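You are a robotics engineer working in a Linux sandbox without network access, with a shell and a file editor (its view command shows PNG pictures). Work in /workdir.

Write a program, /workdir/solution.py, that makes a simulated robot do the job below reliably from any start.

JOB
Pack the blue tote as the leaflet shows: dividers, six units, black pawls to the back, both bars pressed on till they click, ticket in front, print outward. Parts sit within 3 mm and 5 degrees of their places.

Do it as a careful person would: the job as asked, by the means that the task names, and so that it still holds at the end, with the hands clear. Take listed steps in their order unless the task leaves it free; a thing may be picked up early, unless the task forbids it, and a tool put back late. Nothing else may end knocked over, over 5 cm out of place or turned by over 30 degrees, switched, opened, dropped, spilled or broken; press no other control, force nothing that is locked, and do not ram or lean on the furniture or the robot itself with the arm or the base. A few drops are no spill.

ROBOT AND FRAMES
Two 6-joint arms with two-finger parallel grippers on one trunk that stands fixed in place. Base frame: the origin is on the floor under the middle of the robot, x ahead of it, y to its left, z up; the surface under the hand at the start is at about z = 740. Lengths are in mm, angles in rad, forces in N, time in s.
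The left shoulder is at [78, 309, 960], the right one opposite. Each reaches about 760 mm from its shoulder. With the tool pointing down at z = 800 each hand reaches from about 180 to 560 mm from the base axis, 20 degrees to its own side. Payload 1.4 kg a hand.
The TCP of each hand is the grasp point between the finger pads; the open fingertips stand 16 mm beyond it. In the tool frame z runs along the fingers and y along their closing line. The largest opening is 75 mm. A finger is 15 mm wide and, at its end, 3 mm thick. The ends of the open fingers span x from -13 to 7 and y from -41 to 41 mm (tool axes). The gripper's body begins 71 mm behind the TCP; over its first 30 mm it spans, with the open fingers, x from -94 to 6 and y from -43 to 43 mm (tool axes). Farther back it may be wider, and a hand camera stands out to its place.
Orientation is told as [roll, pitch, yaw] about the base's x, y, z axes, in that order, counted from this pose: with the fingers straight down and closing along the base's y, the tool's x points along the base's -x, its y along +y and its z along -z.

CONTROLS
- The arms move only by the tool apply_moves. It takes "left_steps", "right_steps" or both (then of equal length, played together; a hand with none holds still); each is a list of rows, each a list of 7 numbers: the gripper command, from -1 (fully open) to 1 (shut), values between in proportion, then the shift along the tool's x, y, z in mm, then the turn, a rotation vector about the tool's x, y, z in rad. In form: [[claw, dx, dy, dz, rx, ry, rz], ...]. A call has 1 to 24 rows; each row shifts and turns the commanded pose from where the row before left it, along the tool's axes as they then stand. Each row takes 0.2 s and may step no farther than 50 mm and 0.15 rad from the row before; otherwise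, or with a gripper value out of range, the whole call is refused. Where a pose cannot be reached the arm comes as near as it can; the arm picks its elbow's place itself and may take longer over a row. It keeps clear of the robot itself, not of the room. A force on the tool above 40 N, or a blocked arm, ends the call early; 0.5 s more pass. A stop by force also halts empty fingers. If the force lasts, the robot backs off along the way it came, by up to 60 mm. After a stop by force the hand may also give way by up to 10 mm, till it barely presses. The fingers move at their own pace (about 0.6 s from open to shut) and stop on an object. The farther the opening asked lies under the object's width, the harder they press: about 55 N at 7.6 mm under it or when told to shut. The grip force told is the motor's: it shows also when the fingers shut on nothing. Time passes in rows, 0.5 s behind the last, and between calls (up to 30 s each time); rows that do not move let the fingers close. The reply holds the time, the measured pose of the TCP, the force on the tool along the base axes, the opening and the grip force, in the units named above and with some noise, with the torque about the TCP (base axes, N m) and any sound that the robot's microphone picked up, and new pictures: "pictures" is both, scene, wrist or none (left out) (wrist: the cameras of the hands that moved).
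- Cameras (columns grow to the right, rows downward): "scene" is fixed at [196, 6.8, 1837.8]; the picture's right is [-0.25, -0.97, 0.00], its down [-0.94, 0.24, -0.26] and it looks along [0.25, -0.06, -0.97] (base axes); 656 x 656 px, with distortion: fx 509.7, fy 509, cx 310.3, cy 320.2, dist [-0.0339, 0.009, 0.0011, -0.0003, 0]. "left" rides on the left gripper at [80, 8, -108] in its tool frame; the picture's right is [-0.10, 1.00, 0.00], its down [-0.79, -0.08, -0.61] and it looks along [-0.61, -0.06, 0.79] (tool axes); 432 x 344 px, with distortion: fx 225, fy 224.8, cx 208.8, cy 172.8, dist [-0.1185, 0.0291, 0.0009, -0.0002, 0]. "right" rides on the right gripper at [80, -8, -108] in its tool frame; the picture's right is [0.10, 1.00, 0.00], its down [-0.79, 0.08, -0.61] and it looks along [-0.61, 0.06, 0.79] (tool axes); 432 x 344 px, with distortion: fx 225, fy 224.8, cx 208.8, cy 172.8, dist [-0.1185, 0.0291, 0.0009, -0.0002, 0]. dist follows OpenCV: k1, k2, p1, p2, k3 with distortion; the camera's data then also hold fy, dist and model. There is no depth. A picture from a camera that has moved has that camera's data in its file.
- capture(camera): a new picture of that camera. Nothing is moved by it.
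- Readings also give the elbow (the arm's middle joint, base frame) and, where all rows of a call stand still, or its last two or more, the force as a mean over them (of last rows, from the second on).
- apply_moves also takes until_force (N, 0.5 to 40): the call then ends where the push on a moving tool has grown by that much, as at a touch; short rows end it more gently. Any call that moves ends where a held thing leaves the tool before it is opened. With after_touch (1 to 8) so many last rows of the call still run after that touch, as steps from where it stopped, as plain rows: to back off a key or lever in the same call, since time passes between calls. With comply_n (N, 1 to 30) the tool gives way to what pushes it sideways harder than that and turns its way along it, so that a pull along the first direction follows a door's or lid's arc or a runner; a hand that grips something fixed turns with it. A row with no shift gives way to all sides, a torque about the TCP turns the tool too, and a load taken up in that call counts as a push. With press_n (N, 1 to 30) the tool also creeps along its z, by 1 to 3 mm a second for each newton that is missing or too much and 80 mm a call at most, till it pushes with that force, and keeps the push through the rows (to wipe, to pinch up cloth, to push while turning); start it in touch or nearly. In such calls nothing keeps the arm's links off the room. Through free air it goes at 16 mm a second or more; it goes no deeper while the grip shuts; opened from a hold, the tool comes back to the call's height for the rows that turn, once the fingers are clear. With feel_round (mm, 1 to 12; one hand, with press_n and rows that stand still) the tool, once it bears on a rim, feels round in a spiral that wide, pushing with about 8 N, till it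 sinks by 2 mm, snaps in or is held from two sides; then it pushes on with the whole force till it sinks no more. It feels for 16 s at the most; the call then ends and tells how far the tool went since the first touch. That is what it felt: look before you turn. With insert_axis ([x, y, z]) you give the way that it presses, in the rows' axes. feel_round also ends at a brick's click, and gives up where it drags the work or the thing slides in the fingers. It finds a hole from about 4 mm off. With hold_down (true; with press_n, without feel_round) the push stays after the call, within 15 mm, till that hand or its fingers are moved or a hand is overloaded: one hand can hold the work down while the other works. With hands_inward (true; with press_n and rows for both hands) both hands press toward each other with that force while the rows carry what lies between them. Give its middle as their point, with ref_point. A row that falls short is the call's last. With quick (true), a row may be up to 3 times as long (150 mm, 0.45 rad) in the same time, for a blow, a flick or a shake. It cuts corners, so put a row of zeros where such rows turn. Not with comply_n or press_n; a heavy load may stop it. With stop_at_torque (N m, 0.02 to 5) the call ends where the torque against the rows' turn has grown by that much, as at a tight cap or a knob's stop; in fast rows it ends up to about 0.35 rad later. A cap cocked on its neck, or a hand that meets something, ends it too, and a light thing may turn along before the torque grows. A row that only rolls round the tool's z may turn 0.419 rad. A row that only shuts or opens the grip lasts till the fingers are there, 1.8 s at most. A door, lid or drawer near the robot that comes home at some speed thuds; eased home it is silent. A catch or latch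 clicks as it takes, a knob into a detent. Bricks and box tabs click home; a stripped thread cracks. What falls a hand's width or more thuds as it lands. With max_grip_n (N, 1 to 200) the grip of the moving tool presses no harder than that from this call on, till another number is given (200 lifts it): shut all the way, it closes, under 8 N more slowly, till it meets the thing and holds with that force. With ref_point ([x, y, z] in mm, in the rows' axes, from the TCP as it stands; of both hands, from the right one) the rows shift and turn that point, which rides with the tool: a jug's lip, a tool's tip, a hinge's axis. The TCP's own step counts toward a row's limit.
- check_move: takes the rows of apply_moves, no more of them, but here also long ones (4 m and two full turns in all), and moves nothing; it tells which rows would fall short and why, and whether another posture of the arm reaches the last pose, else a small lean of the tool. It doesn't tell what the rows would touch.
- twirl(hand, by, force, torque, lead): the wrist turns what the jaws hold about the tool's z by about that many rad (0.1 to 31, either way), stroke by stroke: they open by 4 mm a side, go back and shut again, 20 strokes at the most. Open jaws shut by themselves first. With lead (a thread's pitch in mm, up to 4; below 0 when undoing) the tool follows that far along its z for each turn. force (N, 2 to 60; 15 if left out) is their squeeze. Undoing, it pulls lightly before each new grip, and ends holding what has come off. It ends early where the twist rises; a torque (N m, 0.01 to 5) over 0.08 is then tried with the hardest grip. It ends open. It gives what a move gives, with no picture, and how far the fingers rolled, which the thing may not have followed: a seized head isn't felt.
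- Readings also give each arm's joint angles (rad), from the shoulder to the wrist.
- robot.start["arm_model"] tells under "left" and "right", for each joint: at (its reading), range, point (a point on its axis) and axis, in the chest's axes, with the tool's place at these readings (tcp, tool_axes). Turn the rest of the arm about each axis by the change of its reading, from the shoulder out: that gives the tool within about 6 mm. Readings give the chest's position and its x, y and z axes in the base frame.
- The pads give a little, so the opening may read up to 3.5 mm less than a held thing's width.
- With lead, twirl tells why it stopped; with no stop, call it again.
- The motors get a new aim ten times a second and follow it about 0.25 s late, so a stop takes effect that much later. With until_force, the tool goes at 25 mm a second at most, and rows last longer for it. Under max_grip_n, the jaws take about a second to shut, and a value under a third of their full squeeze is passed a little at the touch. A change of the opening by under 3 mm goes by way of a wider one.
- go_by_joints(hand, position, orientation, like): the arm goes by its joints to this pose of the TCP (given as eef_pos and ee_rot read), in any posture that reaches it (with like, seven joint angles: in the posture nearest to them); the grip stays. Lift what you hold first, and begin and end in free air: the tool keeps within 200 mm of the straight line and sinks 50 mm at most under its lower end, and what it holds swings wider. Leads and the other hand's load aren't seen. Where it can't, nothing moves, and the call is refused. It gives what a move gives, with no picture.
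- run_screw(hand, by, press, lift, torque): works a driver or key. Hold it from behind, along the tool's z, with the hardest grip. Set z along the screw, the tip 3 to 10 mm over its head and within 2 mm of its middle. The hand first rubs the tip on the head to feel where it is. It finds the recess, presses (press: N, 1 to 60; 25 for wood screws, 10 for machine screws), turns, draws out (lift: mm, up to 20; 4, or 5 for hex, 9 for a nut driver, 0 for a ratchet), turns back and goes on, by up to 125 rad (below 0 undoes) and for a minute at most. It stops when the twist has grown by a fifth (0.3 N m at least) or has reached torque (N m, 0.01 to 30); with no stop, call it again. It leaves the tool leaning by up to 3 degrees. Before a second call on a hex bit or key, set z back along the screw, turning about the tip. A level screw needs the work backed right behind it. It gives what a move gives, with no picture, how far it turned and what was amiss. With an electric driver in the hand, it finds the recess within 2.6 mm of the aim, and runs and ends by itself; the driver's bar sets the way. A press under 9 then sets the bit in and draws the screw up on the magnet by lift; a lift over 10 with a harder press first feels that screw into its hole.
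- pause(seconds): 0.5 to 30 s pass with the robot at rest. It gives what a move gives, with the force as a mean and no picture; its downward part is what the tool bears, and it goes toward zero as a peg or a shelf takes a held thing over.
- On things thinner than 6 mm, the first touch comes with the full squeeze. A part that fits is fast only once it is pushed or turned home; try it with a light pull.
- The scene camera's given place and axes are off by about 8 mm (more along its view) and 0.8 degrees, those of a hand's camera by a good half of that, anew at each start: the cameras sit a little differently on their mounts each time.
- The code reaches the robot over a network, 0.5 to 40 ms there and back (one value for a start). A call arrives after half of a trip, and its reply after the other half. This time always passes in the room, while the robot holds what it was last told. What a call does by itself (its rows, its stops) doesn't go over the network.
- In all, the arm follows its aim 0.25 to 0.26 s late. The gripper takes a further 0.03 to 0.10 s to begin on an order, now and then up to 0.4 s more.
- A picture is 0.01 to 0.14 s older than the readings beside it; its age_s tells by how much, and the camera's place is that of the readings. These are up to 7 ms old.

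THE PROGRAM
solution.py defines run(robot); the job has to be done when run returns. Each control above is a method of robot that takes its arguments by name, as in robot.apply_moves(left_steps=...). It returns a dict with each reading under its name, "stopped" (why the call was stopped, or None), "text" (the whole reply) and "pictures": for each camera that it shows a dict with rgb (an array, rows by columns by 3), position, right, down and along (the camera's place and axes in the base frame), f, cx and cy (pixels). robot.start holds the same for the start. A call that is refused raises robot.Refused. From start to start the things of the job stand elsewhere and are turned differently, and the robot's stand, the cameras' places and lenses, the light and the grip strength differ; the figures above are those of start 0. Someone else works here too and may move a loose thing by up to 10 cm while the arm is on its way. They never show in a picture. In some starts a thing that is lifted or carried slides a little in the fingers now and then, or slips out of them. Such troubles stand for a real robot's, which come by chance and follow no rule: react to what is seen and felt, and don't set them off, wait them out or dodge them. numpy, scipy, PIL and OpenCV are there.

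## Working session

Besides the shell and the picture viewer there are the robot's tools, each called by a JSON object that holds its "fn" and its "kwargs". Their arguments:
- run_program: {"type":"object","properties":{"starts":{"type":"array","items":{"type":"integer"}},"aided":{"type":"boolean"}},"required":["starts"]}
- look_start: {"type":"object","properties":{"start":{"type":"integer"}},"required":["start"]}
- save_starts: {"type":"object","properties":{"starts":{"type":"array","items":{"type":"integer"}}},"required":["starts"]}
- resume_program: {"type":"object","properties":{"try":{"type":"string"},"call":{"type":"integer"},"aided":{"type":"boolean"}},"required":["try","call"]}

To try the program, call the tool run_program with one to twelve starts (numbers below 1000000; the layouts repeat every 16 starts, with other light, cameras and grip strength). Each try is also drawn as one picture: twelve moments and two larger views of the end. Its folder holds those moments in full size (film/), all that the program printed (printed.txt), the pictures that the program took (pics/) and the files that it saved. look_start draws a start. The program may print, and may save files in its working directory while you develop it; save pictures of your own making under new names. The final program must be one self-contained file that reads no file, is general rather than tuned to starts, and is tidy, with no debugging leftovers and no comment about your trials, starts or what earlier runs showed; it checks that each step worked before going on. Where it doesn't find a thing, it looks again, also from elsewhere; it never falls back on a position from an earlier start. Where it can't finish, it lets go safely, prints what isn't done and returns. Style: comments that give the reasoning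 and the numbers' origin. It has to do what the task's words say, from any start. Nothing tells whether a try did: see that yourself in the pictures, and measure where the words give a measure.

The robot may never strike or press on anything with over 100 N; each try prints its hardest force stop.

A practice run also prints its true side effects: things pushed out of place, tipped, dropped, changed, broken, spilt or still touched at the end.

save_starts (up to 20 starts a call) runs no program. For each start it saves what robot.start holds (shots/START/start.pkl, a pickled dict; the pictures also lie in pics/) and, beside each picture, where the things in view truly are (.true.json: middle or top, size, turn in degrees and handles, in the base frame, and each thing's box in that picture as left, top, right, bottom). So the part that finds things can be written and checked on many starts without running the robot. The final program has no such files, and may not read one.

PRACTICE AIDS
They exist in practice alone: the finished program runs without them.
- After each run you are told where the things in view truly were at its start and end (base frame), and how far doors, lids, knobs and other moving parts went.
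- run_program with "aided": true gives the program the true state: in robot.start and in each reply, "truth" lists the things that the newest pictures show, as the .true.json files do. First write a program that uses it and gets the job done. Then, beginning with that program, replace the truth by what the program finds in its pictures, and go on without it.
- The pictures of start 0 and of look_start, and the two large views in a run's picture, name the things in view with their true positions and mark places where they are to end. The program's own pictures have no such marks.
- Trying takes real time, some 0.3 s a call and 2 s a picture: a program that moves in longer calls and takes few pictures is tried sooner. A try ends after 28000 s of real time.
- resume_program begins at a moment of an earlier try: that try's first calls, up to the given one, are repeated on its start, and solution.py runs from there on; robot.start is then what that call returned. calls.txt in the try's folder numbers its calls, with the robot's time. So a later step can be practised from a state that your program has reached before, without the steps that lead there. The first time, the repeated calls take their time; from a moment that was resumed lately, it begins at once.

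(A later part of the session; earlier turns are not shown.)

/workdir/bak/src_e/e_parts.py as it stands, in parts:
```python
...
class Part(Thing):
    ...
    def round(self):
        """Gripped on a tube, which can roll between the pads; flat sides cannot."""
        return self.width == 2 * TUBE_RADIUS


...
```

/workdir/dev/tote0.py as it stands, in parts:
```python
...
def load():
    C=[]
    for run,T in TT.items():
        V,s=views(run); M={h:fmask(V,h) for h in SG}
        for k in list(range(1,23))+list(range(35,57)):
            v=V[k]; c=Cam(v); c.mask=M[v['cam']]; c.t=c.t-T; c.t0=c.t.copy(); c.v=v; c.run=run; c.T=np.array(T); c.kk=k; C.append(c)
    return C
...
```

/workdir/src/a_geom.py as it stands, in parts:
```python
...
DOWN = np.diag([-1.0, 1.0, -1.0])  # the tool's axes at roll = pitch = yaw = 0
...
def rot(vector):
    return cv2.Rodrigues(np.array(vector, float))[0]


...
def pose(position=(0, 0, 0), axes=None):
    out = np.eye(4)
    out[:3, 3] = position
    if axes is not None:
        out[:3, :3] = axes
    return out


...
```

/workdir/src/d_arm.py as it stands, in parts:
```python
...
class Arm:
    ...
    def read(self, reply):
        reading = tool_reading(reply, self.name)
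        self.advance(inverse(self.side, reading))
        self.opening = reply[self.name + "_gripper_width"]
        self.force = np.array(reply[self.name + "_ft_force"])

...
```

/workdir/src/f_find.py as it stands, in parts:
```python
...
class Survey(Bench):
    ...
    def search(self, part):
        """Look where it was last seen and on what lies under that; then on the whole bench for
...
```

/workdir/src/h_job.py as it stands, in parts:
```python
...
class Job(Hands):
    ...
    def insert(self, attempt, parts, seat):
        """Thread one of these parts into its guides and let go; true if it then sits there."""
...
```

```bash
cd /workdir; cat src/g_hands.py
```

```text
# ----------------------------------------------------------------------------
# Picking parts up and setting them down
# ----------------------------------------------------------------------------

RISE = 78.0  # mm: lifts a part from the tote's floor, or from the rack, clear of everything
EASY_REACH = 660.0  # mm out from a shoulder: a tube there is gripped with the elbow well bent


def raised(frame, height):
    return shifted(frame, height * UP)


class Relief:
    """A height map with 1 mm cells round a place: it tests many grips at once, each with
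    its way down from above."""

    HALF = 300

    def __init__(self, centre, bodies):
        self.corner = centre[:2] - self.HALF
        self.heights = np.full((2 * self.HALF,) * 2, TABLE_Z, np.float32)
        solids = [place(frame, corners) for shape, frame in bodies for corners in shape.corners]
        for points in sorted(solids, key=lambda points: points[:, 2].max()):
            outline = cv2.convexHull(np.rint(points[:, :2] - self.corner).astype(np.int32))
            cv2.fillConvexPoly(self.heights, outline, points[:, 2].max())

    def clears(self, tools, points, beside, above):
        """For each tool pose, whether its points keep these distances (mm)."""
        disc = cv2.getStructuringElement(cv2.MORPH_ELLIPSE, (2 * beside + 1,) * 2)
        placed = points @ tools[:, :3, :3].transpose(0, 2, 1) + tools[:, None, :3, 3]
        x, y = np.clip(placed[..., :2] - self.corner + 0.5, 0, 2 * self.HALF - 1).astype(int).T
        return (placed[..., 2].T > cv2.dilate(self.heights, disc)[y, x] + above).all(0)


class Hands(Survey):
    def rate(self, arm, part, frame):
        """Each grip's cost with the part at frame: low where the joints have room, infinite
        out of reach or where the hand does not fit. The fingers are better known than the
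        camera, so they may pass closer."""
        tools = frame @ part.grips
        margin = np.minimum(arm.margin(tools), arm.margin(pose(RISE * UP) @ tools))
        good = margin > 0.02
        if good.any():
            others = [(thing.shape, thing.frame) for thing in self.located([part])]
            relief = Relief(frame[:3, 3], others + [(part.shape, frame)])
            good[good] = relief.clears(tools[good], arm.outline(part.opening, (1, -1)), 3, 2)
            good[good] = relief.clears(tools[good], arm.outline(0, (0,)), 8, 8)
        return np.where(good, (part.costs + 0.2 / (abs(margin) + 0.05)) / 2, np.inf)

    def confirm(self, arm, part, shift):
        """Look whether a part that stands free is still where it was, give or take shift (mm).
        A divider is seen edge on from here, and shows only some of its edges."""
        part.unsettle(standing(shift, shift / 100))
        self.tote.unsettle(standing(0.5, 0.002))
        view = self.picture(arm)
        return self.see([view], [part], [self.tote, self.rack], 0.5) or (
            part.width < 6 and self.see([view], [part], accept=0.4))

    def pick(self, arm, part, index):
        grip = part.grip = part.grips[index]
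        arm.set_opening(OPEN)
        self.travel(arm, raised(part.frame @ grip, RISE))
        seen = self.confirm(arm, part, 2.5) or part.just_found
        part.just_found = False
        if seen:
            arm.set_opening(part.opening)
            arm.move(raised(part.frame @ grip, 34))
            seen = self.confirm(arm, part, 0.7) or self.shares.get(part, 1) > 0.25
        if not seen:
            part.lose()
            raise Trouble(f"the {part.name} is not where it was")
        arm.move(arm.hovering(part.frame @ grip, 5), 8)
        arm.aim(part.frame @ grip, TIP[None], 1.2)
        arm.land(part.frame @ grip, TIP[None], 0)
        arm.set_opening(0)
        part.take(arm)
        arm.check_grip()
        arm.move(raised(arm.tool, RISE), 12)

    def draws(self, unit):
        """Clear ways to slide a unit toward a shoulder: cost, arm, pinch, and the tool's shifts
        back from the pinch and along with the unit."""
        for arm, (pinch, cost), swerve in itertools.product(self.arms.values(), edge_pinches(), (0, 25, -25)):
            tool, home = unit.frame @ pinch, (shoulder(arm.side) - unit.frame[:3, 3]) * (1, 1, 0)
            draw = rot((0, 0, swerve * DEG)) @ unit_vectors(home) * max(np.linalg.norm(home) - EASY_REACH, 40)
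            back = -40 * unit_vectors(tool[:3, 2] * (1, 1, 0))
            shifts = np.linspace(0, 1, 7)[:, None] * draw
            tools = [shifted(tool, shift) for shift in (*shifts, back, draw + back, back + RISE * UP)]
            margin = arm.margin(np.array(tools)).min()
            if margin > 0.03:
                points = [place(frame, arm.outline(PINCH_OPENING)) for frame in tools]
                points += [place(unit.frame, unit.shape.outline) + shift for shift in shifts[1:]]
                # The table is to be passed closely, so the points are tested a little higher.
                room = self.gap(np.concatenate(points) + 12 * UP, [unit], 12)
                if room > 4:
                    yield cost + (swerve / 25) ** 2 + 0.1 / margin + 12 / room, arm, pinch, back, draw

    def draw_nearer(self, unit):
        """For a grip on the tube the camera hangs under the hand, and keeps it from lying flat.
        Rolled on its side, and with only the body's near edge to meet, the hand reaches a unit
        that stands 60 mm farther. The pinch is askew to the body, so it has to be light.
        False if there is no room for that."""
        way = min(self.draws(unit), key=lambda way: way[0], default=None)
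        if way is None:
            return False
        _, arm, pinch, back, draw = way
        arm.set_opening(OPEN)
        self.travel(arm, shifted(unit.frame @ pinch, back + RISE * UP))
        if not self.confirm(arm, unit, 2.5) and not unit.just_found:
            unit.lose()
            raise Trouble("the unit is not where it was")
        arm.set_opening(PINCH_OPENING)
        arm.move(shifted(unit.frame @ pinch, back + 20 * UP), 12)
        self.confirm(arm, unit, 0.7)
        tool = unit.frame @ pinch
        unit.lose()
        for shift in (back, back / 2):
            arm.move(shifted(tool, shift), 6)
        try:
            arm.move(tool, 5, trust=0)
            arm.set_opening(0, max_grip_n=10)
            if arm.opening > 8:
                arm.move(shifted(tool, draw + 2 * UP), 6, trust=0)
                unit.last_seen = shifted(unit.last_seen, draw)
        finally:
            arm.set_opening(PINCH_OPENING, max_grip_n=200)
            arm.move(shifted(arm.tool, back), 8, trust=0)
        arm.move(raised(arm.tool, RISE), 12)
        arm.set_opening(OPEN)
        self.find_lost()
        return True

    def watch(self, arm, tools, target, yaw):
        """Have the other hand's camera look at target from the side, clear of these tool poses."""
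        watcher, postures = self.other(arm), [arm.joints_for(tool) for tool in tools]
        for lean, distance in itertools.product((30, 50), (230, 260, 300, 340, 380)):
            vantage = self.vantage(watcher, target, yaw, distance, lean * DEG)
            if vantage is not None and all(
                    self.arm_gap(watcher, watcher.joints_for(vantage), joints) > 38 for joints in postures):
                self.travel(watcher, vantage)
                return [watcher, arm]
        return [arm]

    def track(self, thing, views, *tries):
        """Find a thing anew. Each try tells the sigmas by which it may have moved, and the share of
        its edges that must show. True if one of the views shows it, None if it is hidden from all."""
        for sigmas, accept in tries:
            before, shares = self.belief.copy(), []
            thing.unsettle(sigmas)
            for view in views:
                self.see([view], [thing], accept=accept)
                shares += self.shares.values()
            if not shares or max(shares) >= accept:
                return True if shares else None
            self.belief.restore(before)
        return False

    def check_tote(self, views):
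        """The tote is light: a part that jams can drag it along. Away from its place it has to fit
        well, for its many parallel edges can be mistaken for each other. If it is missed again
        just after a search has found it, that is put down to the view."""
        near, far = standing(0.7, 0.003), standing(6, 0.03)
        missed = self.track(self.tote, views, (near, 0.55), (far, 0.7), (near, 0.45)) is False
        self.tote_lost = missed and not self.tote_lost
        if self.tote_lost:
            raise Trouble("the tote is not where it was")

    def look_at_load(self, arm, cameras, slide):
        """The load may have slid by so many mm in the fingers, and turned by as many degrees.
        Where it does not show, but the opening tells of it, it is taken to sit as before."""
        part, views = arm.held, [self.picture(camera) for camera in cameras]
        self.check_tote(views)
        sigmas = slide * np.array([1, 0.03, 1, 0.03 * DEG, DEG, DEG if part.round else 0.03 * DEG])
        found = self.track(part, views, (sigmas, 0.6), (3 * sigmas, 0.6), (sigmas, 0.5))
        if found is False and part.width < 6:
            raise Trouble(f"the {part.name} is not seen in the hand")
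        return found

    def target(self, arm, goal, height=0.0):
        """The tool's pose that has its load this high over goal, which is in the tote's frame."""
        return arm.tool_for(raised(self.tote.frame @ goal, height))

    def misfit(self, part, goal):
        """How far each of the part's tips is from its place, along the tote's axes."""
        return place(inv(self.tote.frame) @ part.frame, part.tips) - place(goal, part.tips)

    def arrive(self, arm, goal, height, cameras):
        """Carry the load to this height over goal, and see how it sits in the hand there.
        Gives the cameras to go on with."""
        self.travel(arm, self.target(arm, goal, height))
        if not self.look_at_load(arm, cameras, 3.0) and cameras == [arm]:
            tools = [raised(arm.tool, rise) for rise in (-height, -height / 2, 0)]
            cameras = self.watch(arm, tools, arm.held.frame[:3, 3], 70 * DEG * arm.side)
            self.look_at_load(arm, cameras, 3.0)
        return cameras

    def approach(self, arm, goal, hover, beyond, cameras):
        """Land the load at goal from a hover so many mm over it."""
        part = arm.held
        height = max(25, TOTE_RIM + 20 - place(goal, part.tips)[0, 2])
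        cameras = self.arrive(arm, goal, height, cameras)
        if height > hover + 20 and not self.lower(arm, goal, hover + 15, 20, 1.6):
            self.back_out(arm, goal, height)
        for _ in range(3):  # a nearly straight elbow wanders by chance, and spoils some landings
            arm.move(arm.hovering(self.target(arm, goal), hover), 10)
            self.look_at_load(arm, cameras, 1.0)
            arm.aim(self.target(arm, goal), part.keys(arm), 0.6)
            arm.land(self.target(arm, goal), part.keys(arm), beyond)
            if np.linalg.norm(self.misfit(part, goal)[:, :2], axis=1).max() < 1.7:
                return

    def lower(self, arm, goal, end, stroke, slack, limit=np.inf):
        """Bring the load down to end (mm over goal) in strokes, each begun within slack of the
        line; false if it is stopped, or strays by more than limit. The arm is so soft that a
        stroke against a stop leans on it with only 0.4 N per mm. Friction alone can swallow a
        short stroke, so a longer one has to confirm the stop."""
        stopped = False
        while True:
            misfit = self.misfit(arm.held, goal)
            if abs(misfit[:, :2]).max() > limit:
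                return False
            if abs(misfit[:, :2]).max() > slack:
                arm.move(self.target(arm, goal, misfit[:, 2].mean()), trust=3.5)
            height = self.misfit(arm.held, goal)[:, 2].mean() - stroke - 3 * stopped
            height = end if height < end + stroke / 5 and not stopped else height
            arm.move(self.target(arm, goal, height), max(4, stroke / 3), trust=3.5)
            short = self.misfit(arm.held, goal)[:, 2].mean() > height + 2.7 + 0.3 * stroke + 1.5 * stopped
            if short and (stopped or stroke > 10):
                return False
            if not short and height <= end:
                return True
            stopped = short

    def back_out(self, arm, goal, height):
        """Give up this try, and draw the load straight up till it is that high over goal."""
        arm.move(raised(arm.tool, height - self.misfit(arm.held, goal)[:, 2].min()), 8, trust=0)
        raise Trouble(f"the {arm.held.name} does not go in")

    def release(self, arm, frame, sigmas, carrier):
        """Let go of the load, which is then expected at frame, and rise clear of it."""
        part, arm.held = arm.held, None
        part.put(frame, sigmas, carrier)
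        arm.set_opening(part.opening)
        arm.move(raised(arm.tool, 55), 12)
        arm.set_opening(OPEN)

    def press(self, point, forces):
        """Press on a point (tote's frame) with shut fingertips, harder step by step; true if
        something snapped. The hand that can stand most upright does it, as a leaning wrist
        gives way."""
        options = []
        for arm, yaw, lean in itertools.product(self.arms.values(), (-25, 0, 25), LEANS[LEANS >= 0]):
            tool = grip_at(*place(self.tote.frame, point), yaw * DEG, lean)
            margin = arm.margin(np.array([tool, raised(tool, 40)])).min()
            if margin > 0.05:
                options.append((lean + 0.06 / margin + abs(yaw) / 500, arm, inv(self.tote.frame) @ tool))
        _, arm, tool = min(options, key=lambda option: option[0])
        arm.set_opening(0)
        self.travel(arm, raised(self.tote.frame @ tool, 40))
        self.check_tote([self.picture(arm)])
        arm.move(arm.hovering(self.tote.frame @ tool, 7), 12)
        arm.aim(self.tote.frame @ tool, TIP[None], 1.2)
        arm.land(self.tote.frame @ tool, TIP[None], 3)
        for force in forces:
            if not self.snapped():
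                arm.push(place(arm.tool, TIP), force)
        arm.relax()
        arm.move(raised(arm.tool, 40), trust=0)
        arm.set_opening(OPEN)
        self.tote.unsettle(standing(2, 0.01))
        return self.snapped()

    def snapped(self):
        return "snap" in self.heard or "click" in self.heard
```

```bash
cd /workdir; cat src/h_job.py; sed -n 1,45p src/d_arm.py
```

```text
# ----------------------------------------------------------------------------
# The job
# ----------------------------------------------------------------------------

HALF_TURN = flat(0, 0, 0, np.pi)

# A strip's places in the tote's frame, as the leaflet shows them, and the way there: the
# height at which it is about to meet its guides, the hover over that, how far it then goes
# in short strokes, the side from which the other hand watches, and how high over its place
# it may seem to stand. The cameras see a seated strip up to 3 mm high.
Seat = collections.namedtuple("Seat", "places entry hover gentle watch_yaw high")


def either_way(frame):
    return [frame, frame @ HALF_TURN]


# A divider's corners are cut off over 14 mm, and wedge in the tote if pushed beside the slots.
# That holds it 30 mm high; once past there, nothing but the floor stops it.
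LONG_SEAT = Seat(either_way(flat(0, 0, FLOOR, np.pi / 2)), SLOT_TOP + 2, 10, 26, 40 * DEG, 8)
SHORT_SEATS = [Seat(either_way(flat(0, y, FLOOR)), SLOT_TOP + 2, 10, 26, 75 * DEG, 8) for y in (SLOT_Y, -SLOT_Y)]
BAR_SEATS = [Seat(either_way(flat(0, y, TOTE_RIM)), TOTE_RIM + PIN_LENGTH - 1, 7, 0, 80 * DEG, 3.8)
             for y in (SOCKET_Y, -SOCKET_Y)]
TICKET_SEAT = Seat([flat(-107.7, 0, 14, np.pi / 2)], POCKET_TOP, 0, 0, 20 * DEG, 3.8)
# The pocket leaves the ticket 1 mm of play, less than the arm can hit. So one corner is dipped
# into its open middle, laid against the tote's wall and slid into the pocket's side; these then
# guide the other corner in. Each row has the first corner's place (the aims lie 3 to 4 mm
# inside the walls), then the ticket's tilt, and its slew, which decides what touches first.
TICKET_WAY = [(-113, 23, 78, 15, 0), (-112.5, 23, 46, 15, 1), (-103.5, 23, 46, 15, 1), (-104, 40, 46, 15, 1),
              (-104.5, 41, 45, 0, -1), (-105, 39, 38, 0, 0)]
BESIDE = 3.8  # mm: a strip that has gone down beside its guides is at least 5 mm off
# Cells that are hard to reach come first, while the others can still serve as stopovers.
CELLS = [flat(52.5 * x, 88.9 * y, FLOOR) for x, y in ((1, -1), (-1, -1), (1, 0), (1, 1), (-1, 0), (-1, 1))]
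TUBE_IN_CELL = pose((3.8, 0, 0))  # a unit sits in the middle of its cell, its tube a little behind
# Where an insertion has failed, the next aims lie round the first (mm along and across).
AIM_OFFSETS = [(0, 0), (0, 0), (1.2, 0), (-1.2, 0), (0, 1.2), (0, -1.2)]
TRIES = 8


class Job(Hands):
    def __init__(self, robot):
        super().__init__(robot)
        self.packed = {}  # part: its place in the tote's frame
        self.spots = []  # places on the table where units have stood
        self.leg_ends = []  # where the unit in the hand is to be set down, try by try
        self.steps = [("search for the parts", self.take_stock)]  # those still to do
        self.steps += [("long divider", self.insert, [self.long], LONG_SEAT)]
        self.steps += [("short divider", self.insert, self.shorts, seat) for seat in SHORT_SEATS]
        self.steps += [("unit", self.put_unit, cell @ TUBE_IN_CELL) for cell in CELLS]
        self.steps += [("check of the units", self.inspect_units)]
        for seat in BAR_SEATS:
            self.steps += [("bar", self.insert, self.bars, seat), ("click of a bar", self.latch_bar, seat.places[0])]
        self.steps += [("ticket", self.insert, [self.ticket], TICKET_SEAT)]

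    def holder(self, part):
        return part.carrier if isinstance(part.carrier, Arm) else None

    def persist(self, step, *arguments):
        """Repeat a step until it says that it is done."""
        trouble = None
        for attempt in range(TRIES):
            try:
                if trouble:
                    self.recover()
                trouble = None
                if step(attempt, *arguments):
                    return
            except Trouble as error:
                trouble = error
        raise trouble or Trouble("a part does not stay in its place")

    def recover(self):
        """Get the hands free, and find whatever has been lost."""
        for arm in self.arms.values():
            if not arm.held and arm.asked_opening == 0:
                arm.set_opening(arm.opening + 12)
            if self.clearance(arm, arm.joints) < 12:
                arm.move(raised(arm.tool, 50), 10, trust=0)
            if not arm.held and arm.asked_opening < OPEN:
                arm.set_opening(OPEN)
        self.find_lost()

    def take_stock(self, attempt):
        self.find_lost()
        self.spots = [unit.frame[:2, 3] for unit in self.units]
        return True

    def fetch(self, parts, places):
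        """Take up whichever of these parts goes best to one of the places; give that place."""
        frames = [self.tote.frame @ goal for goal in places]
        for part in parts:
            arm = self.holder(part)
            if arm:
                return arm, max(places, key=lambda goal: arm.margin(self.target(arm, goal)))
        options = []
        for arm, part in itertools.product(self.arms.values(), parts):
            here = self.rate(arm, part, part.frame)
            for goal, frame in zip(places, frames):
                costs = here + self.rate(arm, part, frame) if np.isfinite(here).any() else here
                options.append((costs.min(), arm, part, costs.argmin(), goal))
        cost, arm, part, grip, goal = min(options, key=lambda option: option[0])
        if cost == np.inf:
            raise Trouble(f"no grip takes the {part.name} to its place")
        self.pick(arm, part, grip)
        return arm, goal

    def enter_straight(self, attempt, arm, goal, seat, cameras):
        entry = seat.entry - goal[2, 3]
        aim = goal @ pose((*AIM_OFFSETS[attempt % len(AIM_OFFSETS)], 0))
        self.approach(arm, raised(aim, entry), seat.hover, 1, cameras)
        # The slots' mouths catch a divider that is up to 2.5 mm off.
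        if not seat.gentle or self.lower(arm, aim, entry - seat.gentle, 5, 0.8, 2.8):
            self.lower(arm, aim, -5, 14, 1.4)

    def enter_by_corner(self, attempt, arm, goal, cameras):
        ways = [[pose((x, side * y, z), rot(np.multiply((-side * tilt, -1, -side * slew), DEG)) @ goal[:3, :3])
                 @ pose((-side * TICKET_SIZE / 2, 0, 0)) for x, y, z, tilt, slew in TICKET_WAY] for side in (1, -1)]
        room = [arm.margin(np.array([self.target(arm, frame) for frame in way])).min() for way in ways]
        way = ways[(np.argmax(room) + (attempt // 2) * (min(room) > 0.02)) % 2]
        cameras = self.arrive(arm, way[0], 0, cameras)
        arm.move(self.target(arm, way[1]), 10, trust=3.5)
        self.look_at_load(arm, cameras, 1.0)
        tools = [self.target(arm, frame) for frame in way[1:]]
        arm.follow([joints for start, end in zip(tools, tools[1:]) for joints in arm.line_path(end, 3, start)], trust=0)
        if self.misfit(arm.held, goal)[:, 2].max() < POCKET_TOP - 6 - goal[2, 3]:
            self.lower(arm, goal, -5, 14, 1.4)

    def sits(self, part, goal, seat):
        misfit = self.misfit(part, goal)
        return abs(misfit[:, :2]).max() < BESIDE and -3 < misfit[:, 2].mean() and misfit[:, 2].max() < seat.high

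    def insert(self, attempt, parts, seat):
        """Thread one of these parts into its guides and let go; true if it then sits there."""
        parts = [part for part in parts if part not in self.packed]
        for part, goal in itertools.product(parts, seat.places):
            if not self.holder(part) and self.accept(part, goal, self.sits(part, goal, seat)):
                return True  # it has slipped from the fingers into its place
        arm, goal = self.fetch(parts, seat.places)
        part, entry = arm.held, seat.entry - goal[2, 3]
        tools = [self.target(arm, goal, height) for height in (0, entry, max(entry + 25, 55))]
        cameras = self.watch(arm, tools, place(self.tote.frame @ goal, (0, 0, entry)),
                             (seat.watch_yaw + (0, -15, 10)[attempt % 3] * DEG) * arm.side)
        self.heard = ""
        if part is self.ticket:
            self.enter_by_corner(attempt, arm, goal, cameras)
        else:
            self.enter_straight(attempt, arm, goal, seat, cameras)
        self.look_at_load(arm, cameras, 1.5)
        if not self.sits(part, goal, seat):
            self.back_out(arm, goal, entry + 25)
        self.release(arm, self.tote.frame @ goal, np.zeros(6), self.tote)
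        views = [self.picture(camera) for camera in cameras]
        self.check_tote(views)
        if not self.track(part, views, ([0.8, 0.8, 2, 0.02, 0.02, 0.005], 0.55)):
            part.lose()
            self.find_lost()
        return self.accept(part, goal, self.sits(part, goal, seat))

    def accept(self, part, goal, sits):
        if sits:
            self.packed[part] = goal
            part.put(part.frame, standing(0.5, 0.003), self.tote)
        return sits

    def latch_bar(self, attempt, goal):
        """Both pins snap together, at some 15 N; pressing on one end does nothing."""
        return self.snapped() or self.press(place(goal, (0, 0, BAR_HEIGHT)), (8, 12, 16, 20, 24))

    def stopovers(self, unit):
        """Free places to turn a unit at, or to leave it for the other hand."""
        frames = [self.tote.frame @ cell @ turn @ TUBE_IN_CELL for cell in CELLS for turn in (np.eye(4), HALF_TURN)]
        frames += [flat(*spot, TABLE_Z, yaw) for spot in self.spots for yaw in np.arange(8) * 45 * DEG]
        outline = unit.shape.outline[unit.shape.outline[:, 2] < UNIT_BODY + 1][::4]
        return [frame for frame in frames if self.gap(place(frame, outline), [unit], 8) > 3.5]

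    def next_leg(self, unit, goal, stopovers):
        """The first leg of the cheapest way to goal: its cost in all, arm, grip and end.
        A leg costs as much as an awkward grip."""
        frames, arms = [goal, unit.frame, *stopovers], list(self.arms.values())
        rates = np.array([[self.rate(arm, unit, frame) for frame in frames] for arm in arms])
        legs = np.array([(rates + rates[:, [k]]).min((0, 2)) for k in range(len(frames))]) + 2.5
        remaining = np.r_[0, np.full(len(frames) - 1, np.inf)]
        for _ in range(2):
            remaining = np.minimum(remaining, (legs + remaining).min(1))
        end = (legs[1] + remaining).argmin()
        side, grip = np.unravel_index((rates[:, 1] + rates[:, end]).argmin(), rates[:, 1].shape)
        return legs[1, end] + remaining[end], arms[side], grip, frames[end]

    def anchored(self, frame):
        """What a unit at frame stands on, and its place there: a cell moves with the tote."""
        in_tote = (abs(place(inv(self.tote.frame), frame[:3, 3])[:2]) < (TOTE_X, TOTE_Y)).all()
        ground = self.tote if in_tote else self.surroundings
        return ground, inv(ground.frame) @ frame

    def put_unit(self, attempt, goal):
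        """One leg on a unit's way to goal; true once it stands there."""
        loose = [unit for unit in self.units if unit not in self.packed]
        unit = next((unit for unit in loose if self.holder(unit)), None)
        if unit:  # its last landing failed: once more, then back to where it came from
            self.leg_ends = self.leg_ends[1:] or self.leg_ends
        else:
            frame = self.tote.frame @ goal
            inside = [unit for unit in loose if np.linalg.norm((unit.frame - frame)[:2, 3]) < 30]
            plans = [(*self.next_leg(unit, frame, []), unit) for unit in inside or loose]
            if min(plan[0] for plan in plans) > 6.5:
                nearest = sorted(inside or loose, key=lambda unit: np.linalg.norm(unit.frame[:2, 3] - (300, frame[1, 3])))
                plans += [(*self.next_leg(unit, frame, self.stopovers(unit)), unit) for unit in nearest[:1]]
            cost, arm, grip, end, unit = min(plans, key=lambda plan: plan[0])
            # A rate over 1.9 means a hand that leans by 55 degrees on an all but straight arm.
            awkward = min(self.rate(hand, unit, unit.frame).min() for hand in self.arms.values()) > 1.9
            if awkward and self.anchored(unit.frame)[0] is not self.tote and self.draw_nearer(unit):
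                return False
            if cost == np.inf:
                raise Trouble("no grip takes a unit to its cell")
            self.leg_ends = [self.anchored(frame) for frame in (end, end, unit.frame)]
            self.pick(arm, unit, grip)
        arm, (ground, spot) = self.holder(unit), self.leg_ends[0]
        end = inv(self.tote.frame) @ ground.frame @ spot
        self.approach(arm, end, 5, 3.5, [arm])
        if self.misfit(unit, end)[:, 2].max() > 7:
            unit.distrust_grip()
            self.back_out(arm, end, RISE)
        self.release(arm, self.tote.frame @ end, standing(1.5, 0.03), ground)
        if not self.see([self.picture(arm)], [unit], [self.tote]):
            unit.lose()
            self.find_lost()
        return self.accept(unit, goal, self.unit_sits(unit, goal))

    def unit_sits(self, unit, goal, share=0.67):
        """Whether it is within this share of the 3 mm and 5 degrees that the task allows; the
        rest is left for the camera's error."""
        error = inv(self.tote.frame @ goal) @ unit.frame
        return max(np.linalg.norm(error[:2, 3]) / 3, np.linalg.norm(rotvec(error[:3, :3])) / (5 * DEG)) < share

    def inspect_units(self, attempt):
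        """The hands have worked close beside them, so look at all once more before the bars go on."""
        views = self.close_views(place(self.tote.frame, (0, 0, UNIT_BODY)))
        for unit in self.units:
            goal = self.packed[unit]
            seen = self.track(unit, views, (standing(1, 0.02), 0.5), (standing(5, 0.1), 0.5))
            if seen and not self.unit_sits(unit, goal, 0.9):
                del self.packed[unit]
                self.persist(self.put_unit, goal)
        return True

    def pack(self):
        while self.steps:
            self.persist(*self.steps[0][1:])
            self.steps.pop(0)

    def let_go(self):
        """Stand what the hands still hold where it came from, and get clear of everything."""
        for arm in self.arms.values():
            with contextlib.suppress(Trouble):
                if arm.held:
                    goal = inv(self.tote.frame) @ arm.held.taken_from
                    self.travel(arm, self.target(arm, goal, RISE))
                    self.lower(arm, goal, -2, 10, 1.4)
            with contextlib.suppress(Trouble):
                if arm.held:
                    self.release(arm, arm.held.frame, np.zeros(6), None)
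                self.park(arm)


def run(robot):
    job = Job(robot)
    try:
        job.pack()
    except (Trouble, robot.Refused) as trouble:
        counts = collections.Counter(step[0] for step in job.steps)
        print(f"Not finished: {trouble}. Not done: {', '.join(f'{n} x {name}' for name, n in counts.items())}.")
    finally:
        job.let_go()


# ----------------------------------------------------------------------------
# The arms: where they truly are, and how to bring them to a pose
# ----------------------------------------------------------------------------

# Friction: a joint moves once its command is this far (rad) from the middle of a band. Fitted
# to commands and readings in free air: the arm's weight (per N m) widens the band and moves it.
FRICTION = np.array([8.9, 13.0, 18.3, 22.5, 19.3, 14.8]) * 1e-3
FRICTION_BY_WEIGHT = np.array([0, 1.9, 0, 0, 0, 0]) * 1e-3
MIDDLE_BY_WEIGHT = np.array([0, -0.5, -0.55, -0.6, 0, 0]) * 1e-3
STIFFNESS = np.array([80, 80, 80, 10, 10, 10.0])  # N m per rad
LEAST_STEP = np.array([0.7, 1.5, 6.0, 1.5, 1.5, 1.5]) * 1e-3  # smaller ones come out by chance
RELUCTANCE = np.array([30, 0, 150, 30, 30, 15.0])  # mm per rad: the elbow is the coarsest to trim
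# How links depart from their motors, fitted to hand-camera poses: bend per N m of
# weight, and backlash (the link trails the motor's last motion).
BEND = np.array([0.0, 0.8, 2.5, 1.3, 10.0, 0.0]) * 1e-3
BACKLASH = np.array([2.9, 1.3, 0.0, 1.2, 2.5, 2.5]) * 1e-3
OFFSET_SIGMA = np.array([10, 10, 10, 60, 35, 45]) * 1e-3  # the task: mostly 2 to 6 degrees
SLOP_SIGMA = np.array([1.0, 0.8, 0.8, 1.5, 1.5, 3.0]) * 1e-3  # what the fit leaves
STAND_PITCH = -0.013
OPEN = 75.0


class Trouble(Exception):
    """A step did not work."""


def tool_reading(reply, name):
    return pose(reply[name + "_eef_pos"],
                Rotation.from_euler("xyz", reply[name + "_ee_rot"]).as_matrix() @ DOWN)


class HandPart:
    """A finger (sign 1 or -1: its side along the tool's y) or the palm (sign 0)."""

    def __init__(self, arm, sign):
        self.arm, self.sign, self.name = arm, sign, f"{arm.name} hand {sign}"
        self.shape = finger_shape(sign, sign == arm.side) if sign else palm_shape(arm.side)

    def locate(self):
        tool, motion = self.arm.locate()
        return tool @ pose((0, self.sign * self.arm.opening / 2, 0)), motion

    @property
```

```bash
cd /workdir/runs/033_start74; ls; sed -n 48,60p calls.txt | cut -c1-400; cat printed.txt | tail -20 | cut -c1-300; ls film | head -20; cat /workdir/dev/log_head.py | head -80
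```

```text
calls.txt
film
film.png
log.pkl
log.txt
ov
pics
printed.txt
solution.py
48 121.2 s apply_moves
49 121.3 s capture
50 123.6 s apply_moves
51 125.3 s apply_moves
52 126.2 s apply_moves
53 129.0 s apply_moves
54 134.2 s apply_moves
55 134.9 s go_by_joints
56 143.2 s apply_moves
57 144.1 s apply_moves
58 145.3 s apply_moves
59 146.1 s go_by_joints
60 148.6 s apply_moves
GAVE UP the long divider was not found ['long divider']
00_0s.png
01_18s.png
02_45s.png
03_67s.png
04_94s.png
05_125s.png
06_163s.png
07_197s.png
08_256s.png
09_306s.png
10_393s.png
11_457s.png


import pickle as _pickle, time as _time, traceback as _tb, os as _os
np.set_printoptions(precision=1,suppress=True,linewidth=170)
LOG=open('log.txt','w',buffering=1); STATE={'calls':0,'pics':0,'clock':0,'truth':{}}
def P(*a): print(f"[{STATE['calls']} {STATE['clock']:.0f}s]",*a,file=LOG)
def extra(r): return [x for x in r['text'].split('\n') if x and not x.startswith(('left_','right_','chest','clock','truth','stops so far')) and 'joints allow' not in x]
class Logged:
    def __init__(s,robot):
        s._r=robot; s.start=robot.start; s.Refused=robot.Refused; s.log=[('start',{},robot.start)]
    def __getattr__(s,n):
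        def f(**k):
            try: r=getattr(s._r,n)(**k)
            except s.Refused as e: P('REFUSED',n,str(e)[:200]); raise
            s.log.append((n,k,r)); STATE['calls']+=1; STATE['clock']=r.get('clock',STATE['clock'])
            if r.get('truth'): STATE['truth']=r['truth']
            if n!='capture' and extra(r): P('  robot:',' | '.join(extra(r))[:300])
            return r
        return f
    def note(s,tag,**k): s.log.append(('note',dict(k,tag=tag),None))
    def save(s): _pickle.dump(s.log,open('log.pkl','wb'))
def _overlay(fit,sc=2):
    ims=[]; k=0
    for e in fit.edges:
        im=cv2.resize(e.view.image.astype(np.uint8),None,fx=sc,fy=sc,interpolation=cv2.INTER_CUBIC)
        for p,g in zip(e.pixels,getattr(fit,'good',[])[k:]):
            cv2.circle(im,tuple(int(round(x)) for x in (p+.5)*sc-.5),1,(0,255,0) if g else (255,0,0),-1)
        k+=len(e.pixels); ims.append(im[::-1,::-1] if im.shape[0]!=im.shape[1] else im)
    h=max(i.shape[0] for i in ims)
    return np.concatenate([np.pad(i,((0,h-i.shape[0]),(0,0),(0,0))) for i in ims],1)
_os.makedirs('ov',exist_ok=True)
def fmt(F): return f"{F[:3,3]} r{rotvec(F[:3,:3])/DEG}"
def diff(A,B): return f"{A[:3,3]-B[:3,3]} r{rotvec(A[:3,:3]@B[:3,:3].T)/DEG}"
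QUIET=[]
_see=Bench.see
def see(self,views,needed,helpers=(),accept=.55):
    if QUIET: return _see(self,views,needed,helpers,accept)
    view=views[0]; rel=lambda t:inv(view.locate()[0])@t.frame
    before=[rel(t) for t in needed]; ok=_see(self,views,needed,helpers,accept); STATE['pics']+=1; n=STATE['pics']
    if self.fit.edges: cv2.imwrite(f'ov/{n:03d}.jpg',_overlay(self.fit)[...,::-1])
    C=view.locate()[0]
    P(f'see#{n}',ok,' '.join(f'{t.name.replace("divider","").replace("hand ","").strip()}:{s:.2f}' for t,s in self.shares.items() if not isinstance(t,HandPart) or s<.6),f'doubt {getattr(self.fit,"doubt",0):.1f}',*[diff(t.frame,C@b) for t,b in zip(needed[:1],before)])
    return ok
Bench.see=see
_move=Arm.move
def move(self,goal,*a,**k):
    t=self.tool; s=_move(self,goal,*a,**k); P(f'  move {self.name} by {goal[:3,3]-t[:3,3]} err',diff(self.tool,goal),'F',self.force,s or ''); return s
Arm.move=move
_aim=Arm.aim
def aim(self,goal,keys,tol):
    c=STATE['calls']; m0=self.landing(goal,keys)[1]; r=_aim(self,goal,keys,tol); P(f'  aim {r} in {STATE["calls"]-c}: {abs(m0[:-3]).max():.1f} ->',self.landing(goal,keys)[1]); return r
Arm.aim=aim
_land=Arm.land
def land(self,goal,keys,beyond):
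    s=_land(self,goal,keys,beyond); P(f'  land {beyond} err',(place(self.tool,keys)-place(goal,keys)).ravel(),'F',self.force,s or ''); return s
Arm.land=land
def truth(j,part):
    tr=STATE['truth']; T=[t for t in tr if 'tote' in t['name']]; c=[x for x in tr if part.name in x['name']]
    mid=place(part.frame,(part.shape.low+part.shape.high)/2)
    if c:
        c=min(c,key=lambda x:np.linalg.norm(x['centre']-mid)); P('TRUTH',part.name,c['centre'],c['yaw'],c['tilt'],c['foot_top_z'],'tote',T and (T[0]['centre'][:2],T[0]['yaw']),'| est',fmt(inv(j.tote.frame)@part.frame))
def _hook(cls,name,after=None,before=None):
    f=getattr(cls,name)
    def g(self,*a,**k):
        if before: before(self,*a)
        r=f(self,*a,**k)
        if after: after(self,r,*a)
        return r
    setattr(cls,name,g)
_hook(Hands,'pick',before=lambda j,arm,part,grip:P('PICK',arm.name,part.name,part.frame[:2,3],round(yaw_of(part.frame)/DEG),'tip',place(part.grips[grip],TIP),'lean',round(np.arcsin(-part.grips[grip][2,0])/DEG)),after=lambda j,r,arm,*a:P('  width',arm.opening))
def _tinit(s,*a): Exception.__init__(s,*a); P('TROUBLE',*a)
Trouble.__init__=_tinit
_release=Hands.release
def release(j,arm,*a):
    STATE['released']=arm.held; _release(j,arm,*a)
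Hands.release=release
_hook(Job,'insert',after=lambda j,r,*a:(P('INSERTED',r),truth(j,STATE['released'])))
_hook(Hands,'lower',after=lambda j,r,arm,goal,end,*a:P('  lowered',r,end,j.misfit(arm.held,goal).ravel(),'F',arm.force))
_search=Survey.search
def search(j,part):
```

```bash
cd /workdir/dev; cat > /tmp/a.py <<'E'
import pickle,numpy as np,sys
sys.path.insert(0,'/workdir/dev')
exec(open('/workdir/src/a_geom.py').read())
np.set_printoptions(precision=1,suppress=True,linewidth=170)
L=[x for x in pickle.load(open('/workdir/runs/033_start74/log.pkl','rb')) if x[0]!='note']
for i in range(50,59):
    n,k,r=L[i]
    print(i,n,{a:(len(b) if hasattr(b,'__len__') else b) for a,b in k.items()}, r.get('right_eef_pos'),r.get('right_ee_rot'),r.get('right_gripper_width'),r.get('right_finger_force'),r.get('right_ft_force'),r.get('left_eef_pos'))
print(L[56][2]['text'])
# replay rows
r=L[55][2]
T=pose(r['right_eef_pos'],Rotation.from_euler('xyz',r['right_ee_rot']).as_matrix()@DOWN)
for row in L[56][1]['right_steps']:
    T=T@pose(row[1:4],rot(row[4:]))
    print(T[:3,3],T[:3,2]*100,row[0])
for t in L[0][2]['truth']: print(t['name'],t['centre'],t.get('size'))
E
python /tmp/a.py
```

```text
50 apply_moves {'right_steps': 8} [472.7, -202.2, 803.4] [-0.016, -0.784, -0.002] 15.2 0.1 [0.9, -0.4, 0.2] [223.4, 505.7, 995.8]
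51 apply_moves {'right_steps': 6} [470.5, -203.1, 798.4] [-0.021, -0.77, 0.002] 15.2 0.1 [-0.8, -0.4, -0.2] [223.4, 505.7, 995.8]
52 apply_moves {'right_steps': 1} [470.7, -202.2, 798.3] [-0.017, -0.77, 0.002] 2.1 59.9 [-0.2, 1.4, 0.8] [223.4, 505.7, 995.9]
53 apply_moves {'right_steps': 11} [469.3, -203.2, 875.0] [-0.016, -0.763, 0.002] 1.5 59.4 [-0.2, -0.8, -0.5] [223.4, 505.7, 995.9]
54 apply_moves {'left_steps': 22} [469.4, -203.0, 875.2] [-0.016, -0.763, 0.002] 1.5 60.2 [-0.1, -0.9, -1.1] [431.9, 156.3, 948.4]
55 go_by_joints {'hand': 4, 'position': 3, 'orientation': 3, 'like': 7} [469.5, -203.0, 875.2] [-0.016, -0.763, 0.002] 1.5 59.9 [0.6, -0.1, -0.8] [431.9, 156.4, 948.5]
56 apply_moves {'right_steps': 24} [347.8, -226.1, 990.9] [-0.11, -0.169, 0.197] 0.0 42.3 [2.9, 0.9, 1.4] [431.9, 156.4, 948.4]
57 apply_moves {'right_steps': 1} [346.7, -227.7, 992.9] [-0.119, -0.177, 0.183] 12.2 0.0 [2.8, 0.8, 1.4] [431.8, 156.4, 948.4]
58 apply_moves {'right_steps': 1} [346.1, -228.6, 991.9] [-0.119, -0.173, 0.18] 75.1 0.1 [2.7, 1.6, 1.2] [431.8, 156.4, 948.4]
clock: 143.2
left_eef_pos: [431.9, 156.4, 948.4]
left_ee_rot: [0.031, -0.534, -0.705]
left_ft_force: [0.4, -0.1, -0.1]
left_moment: [0.04, 0.03, -0.02]
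left_gripper_width: 75.1
left_finger_force: 0.1
left_joint angles: [0.339, 0.182, 0.0, 1.794, 0.649, 1.417, -0.318]
left_elbow: [125.0, 278.7, 1218.2]
right_eef_pos: [347.8, -226.1, 990.9]
right_ee_rot: [-0.11, -0.169, 0.197]
right_ft_force: [2.9, 0.9, 1.4]
right_moment: [0.08, -0.1, 0.04]
right_gripper_width: 0.0
right_finger_force: 42.3
right_joint angles: [0.305, 0.115, 0.0, 1.648, 1.222, 1.698, 0.108]
right_elbow: [107.8, -283.0, 1220.3]
right joints allow a turn about the tool's z of: [1.92, -2.269]
chest position: [0.0, 0.0, 960.0]
chest axes: [[1.0, 0.0001, 0.0001], [-0.0001, 1.0, 0.0001], [-0.0001, -0.0001, 1.0]]
heard: thud, thud, thud
stopped in row 24 (right hand): the held thing left the tool; the commanded pose is now the measured one
[ 464.9 -204.2  881.3] [ 68.6  -1.4 -72.8] 1.0
[ 468.7 -203.   889.1] [ 69.   -1.3 -72.4] 1.0
[ 465.4 -204.   891.6] [ 67.6  -1.7 -73.7] 1.0
[ 460.7 -205.5  895.2] [ 65.7  -2.3 -75.4] 1.0
[ 454.5 -207.4  899.9] [ 63.2  -3.  -77.4] 1.0
[ 446.8 -209.8  905.9] [ 60.3  -3.9 -79.7] 1.0
[ 437.5 -212.6  913. ] [ 56.9  -4.9 -82.1] 1.0
[ 426.8 -215.9  921.3] [ 53.2  -6.1 -84.5] 1.0
[ 414.8 -219.5  930.5] [ 49.2  -7.3 -86.8] 1.0
[ 401.9 -223.5  940.5] [ 45.   -8.5 -88.9] 1.0
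[ 388.4 -227.6  951. ] [ 40.8  -9.8 -90.8] 1.0
[ 374.7 -231.8  961.6] [ 36.7 -11.1 -92.4] 1.0
[ 361.4 -235.9  971.8] [ 32.8 -12.3 -93.7] 1.0
[ 349.  -239.7  981.4] [ 29.2 -13.3 -94.7] 1.0
[ 338.  -243.   989.9] [ 26.2 -14.3 -95.5] 1.0
[ 328.9 -245.8  996.9] [ 23.7 -15.  -96. ] 1.0
[ 322.1 -247.9 1002.1] [ 21.8 -15.6 -96.3] 1.0
[ 317.9 -249.2 1005.3] [ 20.7 -15.9 -96.5] 1.0
[ 316.5 -249.6 1006.4] [ 20.3 -16.  -96.6] 1.0
[ 318.9 -243.   994.9] [ 15.8 -14.8 -97.6] 1.0
[ 334.7 -235.3  993.8] [ 19.7 -11.7 -97.4] 1.0
[ 344.4 -227.7  992.5] [ 19.5  -8.5 -97.7] 1.0
[ 357.5 -217.3  990.4] [ 19.2  -4.2 -98.1] 1.0
[ 373.6 -204.2  986.9] [ 18.7   1.2 -98.2] 1.0
long divider [540.0, -203.0, 777.0] [262.0, 3.0, 50.0]
short divider [575.0, -127.0, 777.0] [205.0, 3.0, 50.0]
short divider [566.0, -181.0, 777.0] [205.0, 3.0, 50.0]
finished ratchet unit [444.0, 272.0, 767.0] [90.0, 76.0, 54.0]
finished ratchet unit [434.0, 374.0, 767.0] [90.0, 76.0, 54.0]
finished ratchet unit [569.0, 277.0, 767.0] [90.0, 76.0, 54.0]
finished ratchet unit [545.0, 407.0, 767.0] [90.0, 76.0, 54.0]
finished ratchet unit [687.0, 287.0, 767.0] [90.0, 76.0, 54.0]
finished ratchet unit [715.0, 391.0, 767.0] [90.0, 76.0, 54.0]
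lot ticket [428.0, -148.0, 789.0] [74.0, 2.0, 74.0]
yellow stacking bar [540.0, -241.0, 753.0] [18.0, 248.0, 22.0]
yellow stacking bar [540.0, -281.0, 753.0] [18.0, 248.0, 22.0]
folded blue t-shirt [418.0, 653.0, 769.0] [286.0, 372.0, 20.0]
folded blue t-shirt [425.0, 656.0, 749.0] [286.0, 372.0, 20.0]
jack board [404.0, -667.0, 755.0] [30.0, 44.0, 19.0]
jack board [470.0, -667.0, 755.0] [30.0, 44.0, 19.0]
```

View /workdir/runs/033_start74/film.png

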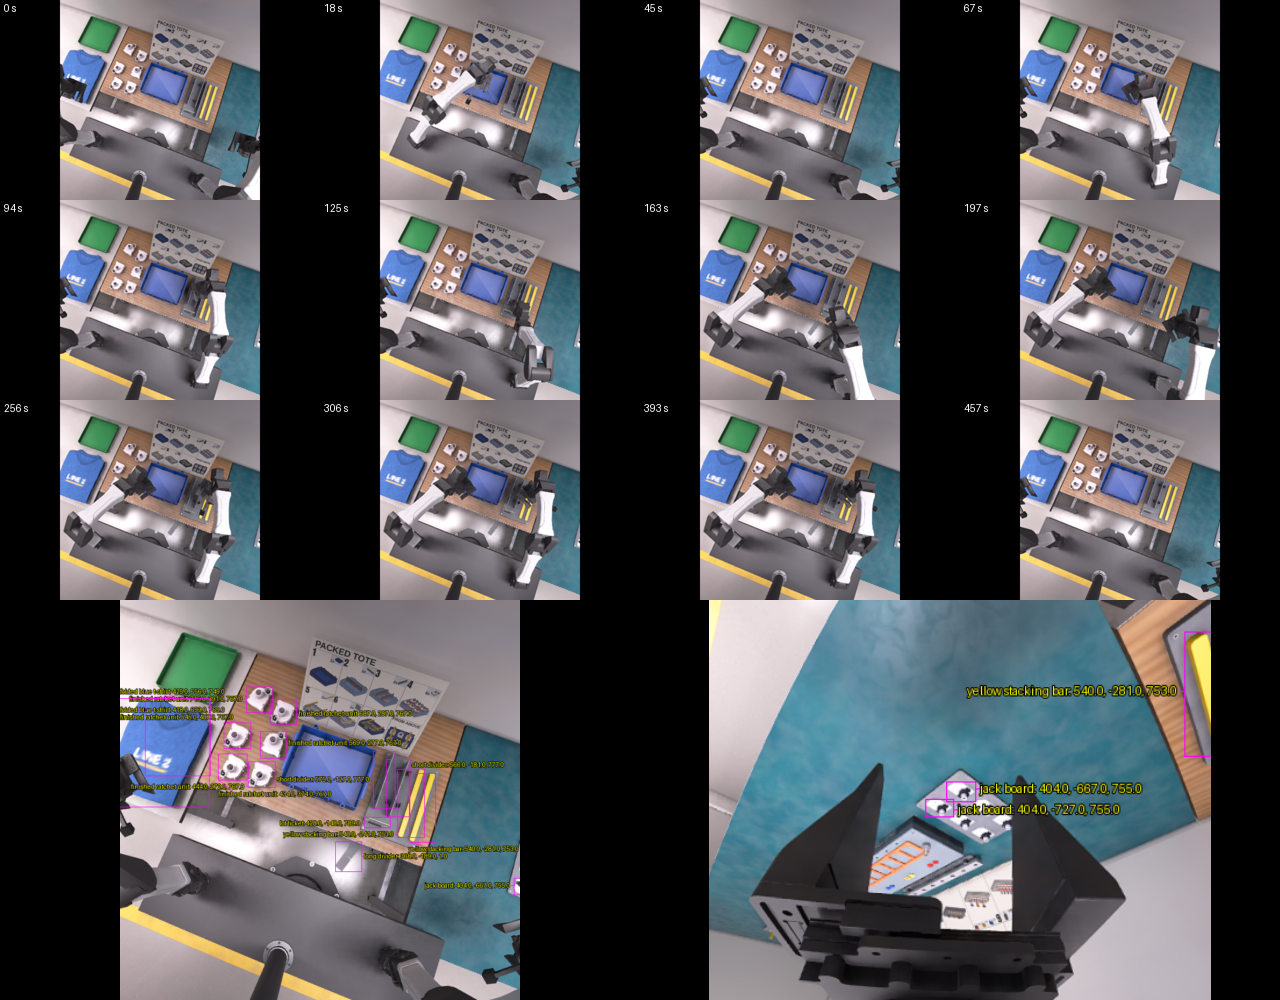

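```bash
cd /workdir/runs; grep -l "left the tool" */log.txt | while read f; do echo $f $(grep -c "robot:.*left the tool" $f); done; echo; grep "robot:.*thud" */log.txt | cut -c1-170 | tail -30; ls | wc -l; grep -h "not between" */log.txt | cut -c1-100 | tail
```

```text
012_start7/log.txt 1
033_start74/log.txt 1

033_start74/log.txt:[56 143s]   robot: heard: thud, thud, thud | stopped in row 24 (right hand): the held thing left the tool; the commanded pose is now the measured one
109
[574 1021s] TROUBLE the unit is not between the fingers
[202 347s] TROUBLE the unit is not between the fingers
[281 485s] TROUBLE the unit is not between the fingers
[340 595s] TROUBLE the unit is not between the fingers
[397 694s] TROUBLE the unit is not between the fingers
[275 498s] TROUBLE the unit is not between the fingers
[202 343s] TROUBLE the unit is not between the fingers
[264 450s] TROUBLE the unit is not between the fingers
```

```bash
cd /workdir/runs; grep -B12 -A3 "robot:.*left the tool" 012_start7/log.txt | cut -c1-190; grep -l "not between" */log.txt; ls | tr '\n' ' '
```

```text
[112 204s]   move right by [ 11.3   4.7 -23.5] err [-10.1  -2.6  -4.2] r[-0.5  2.4  0.1] F [ 0.4 -0.5 -1.1] 
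[113 204s] see#66 True bar:0.94 rack:0.94 doubt 1.8 [0.5 0.4 0.5] r[ 0.  -0.1  0. ]
[114 207s]   robot: stops so far: 4
[114 207s]   move right by [ 10.4   3.2 -22.2] err [-7.6 -0.8 -2.7] r[-0.   1.6  0.1] F [-0.9 -0.3 -1.2] 
[115 208s]   robot: stops so far: 4
[116 210s]   robot: stops so far: 4
[117 211s]   robot: stops so far: 4
[118 212s]   robot: stops so far: 4
[118 212s]   aim True in 4: 9.2 -> [ 0.2  0.3 -0.  -0.  -0.1 -0.1]
[119 214s]   robot: stops so far: 4
[119 214s]   land 0 err [ 0.1 -0.1  0.2] F [-0.7  0.  -1.5] 
[120 215s]   robot: stops so far: 4
[121 217s]   robot: stops so far: 4 | stopped in row 8 (right hand): the held thing left the tool; the commanded pose is now the measured one
[121 217s]   move right by [ 0.  0. 78.] err [5.3 0.4 6.5] r[-0.  -0.4  0.1] F [-0.4  0.8  1. ] stopped in row 8 (right hand): the held thing left the tool; the commanded pose is now the mea
[121 217s] width 0.2
[122 223s]   robot: stops so far: 4
026_start9/log.txt
031_start53/log.txt
031_start54/log.txt
031_start55/log.txt
002_start2 003_start2 004_start2 005_start1 005_start12 005_start6 006_start2 007_start13 007_start2 007_start5 008_start10 008_start2 009_start12 009_start2 009_start7 010_start3 010_start7 011_start2 011_start7 012_start7 013_start1 013_start13 013_start4 013_start7 015_start0 015_start10 015_start11 015_start115 015_start13 015_start14 015_start2 015_start3 015_start4 015_start5 015_start6 015_start8 016_start5 017_start16 017_start17 017_start18 017_start19 017_start21 017_start22 017_start23 017_start24 017_start26 017_start29 017_start30 017_start31 018_start9 019_start30 020_start25 020_start9 021_start9 022_start9 023_start9 024_start9 025_start9 026_start20 026_start27 026_start28 026_start30 026_start9 027_start25 027_start9 028_start201 028_start202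 029_start40 029_start41 029_start42 029_start43 029_start44 029_start45 029_start46 029_start47 029_start48 029_start49 029_start50 029_start51 030_start12 030_start2 031_start52 031_start53 031_start54 031_start55 032_start54 032_start56 032_start57 032_start58 032_start59 032_start60 032_start61 032_start62 032_start63 032_start64 032_start73 032_start80 033_start60 033_start65 033_start66 033_start67 033_start68 033_start69 033_start70 033_start71 033_start72 033_start74 033_start75 033_start76 
```

```bash
cd /workdir/runs; cat > /tmp/b.py <<'E'
import re,glob,numpy as np
for f in sorted(glob.glob('029*/log.txt')+glob.glob('03[23]*/log.txt')+glob.glob('017*/log.txt')):
    held=None; out=[]
    for l in open(f):
        m=re.search(r'PICK (\w+) (\w+).*tip \[(.*?)\] lean (-?\d+)',l)
        if m: name=m.group(2); tip=m.group(3).split()[-1]; lean=m.group(4); held=None
        if '  width' in l: held=name
        if 'INSERTED' in l or 'TRUTH' in l or 'TROUBLE' in l: held=None
        m=re.search(r'\[(\d+) \d+s\] see#\d+ (\w+) (\w+):([\d.]+) doubt [\d.]+ \[(.*?)\] r\[(.*?)\]',l)
        if m and held and m.group(3)==held and m.group(2)=='True':
            d=np.array(m.group(5).split(),float); r=np.array(m.group(6).split(),float)
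            if np.linalg.norm(d)>4 or np.linalg.norm(r)>4.5: out.append(f"{m.group(1)}:{held} {d.round(0)} r{r.round(0)}")
    if out: print(f[:12],' | '.join(out)[:330])
E
python /tmp/b.py
```

```text
017_start24/ 138:short [-3. -0.  3.] r[ 0.  1. -0.]
017_start31/ 47:long [1. 3. 6.] r[ 1. -0.  0.] | 50:long [-0. -2. -4.] r[-1. -0. -0.]
029_start43/ 101:short [-6. -0. -3.] r[0. 7. 0.]
029_start44/ 137:short [-4. -0. -4.] r[ 0.  4. -0.]
029_start45/ 60:long [ 0.  1. -4.] r[-1.  0.  0.] | 110:short [-6. -0. -8.] r[-0.  9. -0.]
029_start48/ 261:unit [ 2.  4. -3.] r[ 4. -3. -1.]
029_start50/ 197:short [ 2.  0. -4.] r[ 0. -4. -0.]
032_start61/ 111:short [-4. -0. -6.] r[-0.  5.  0.]
```

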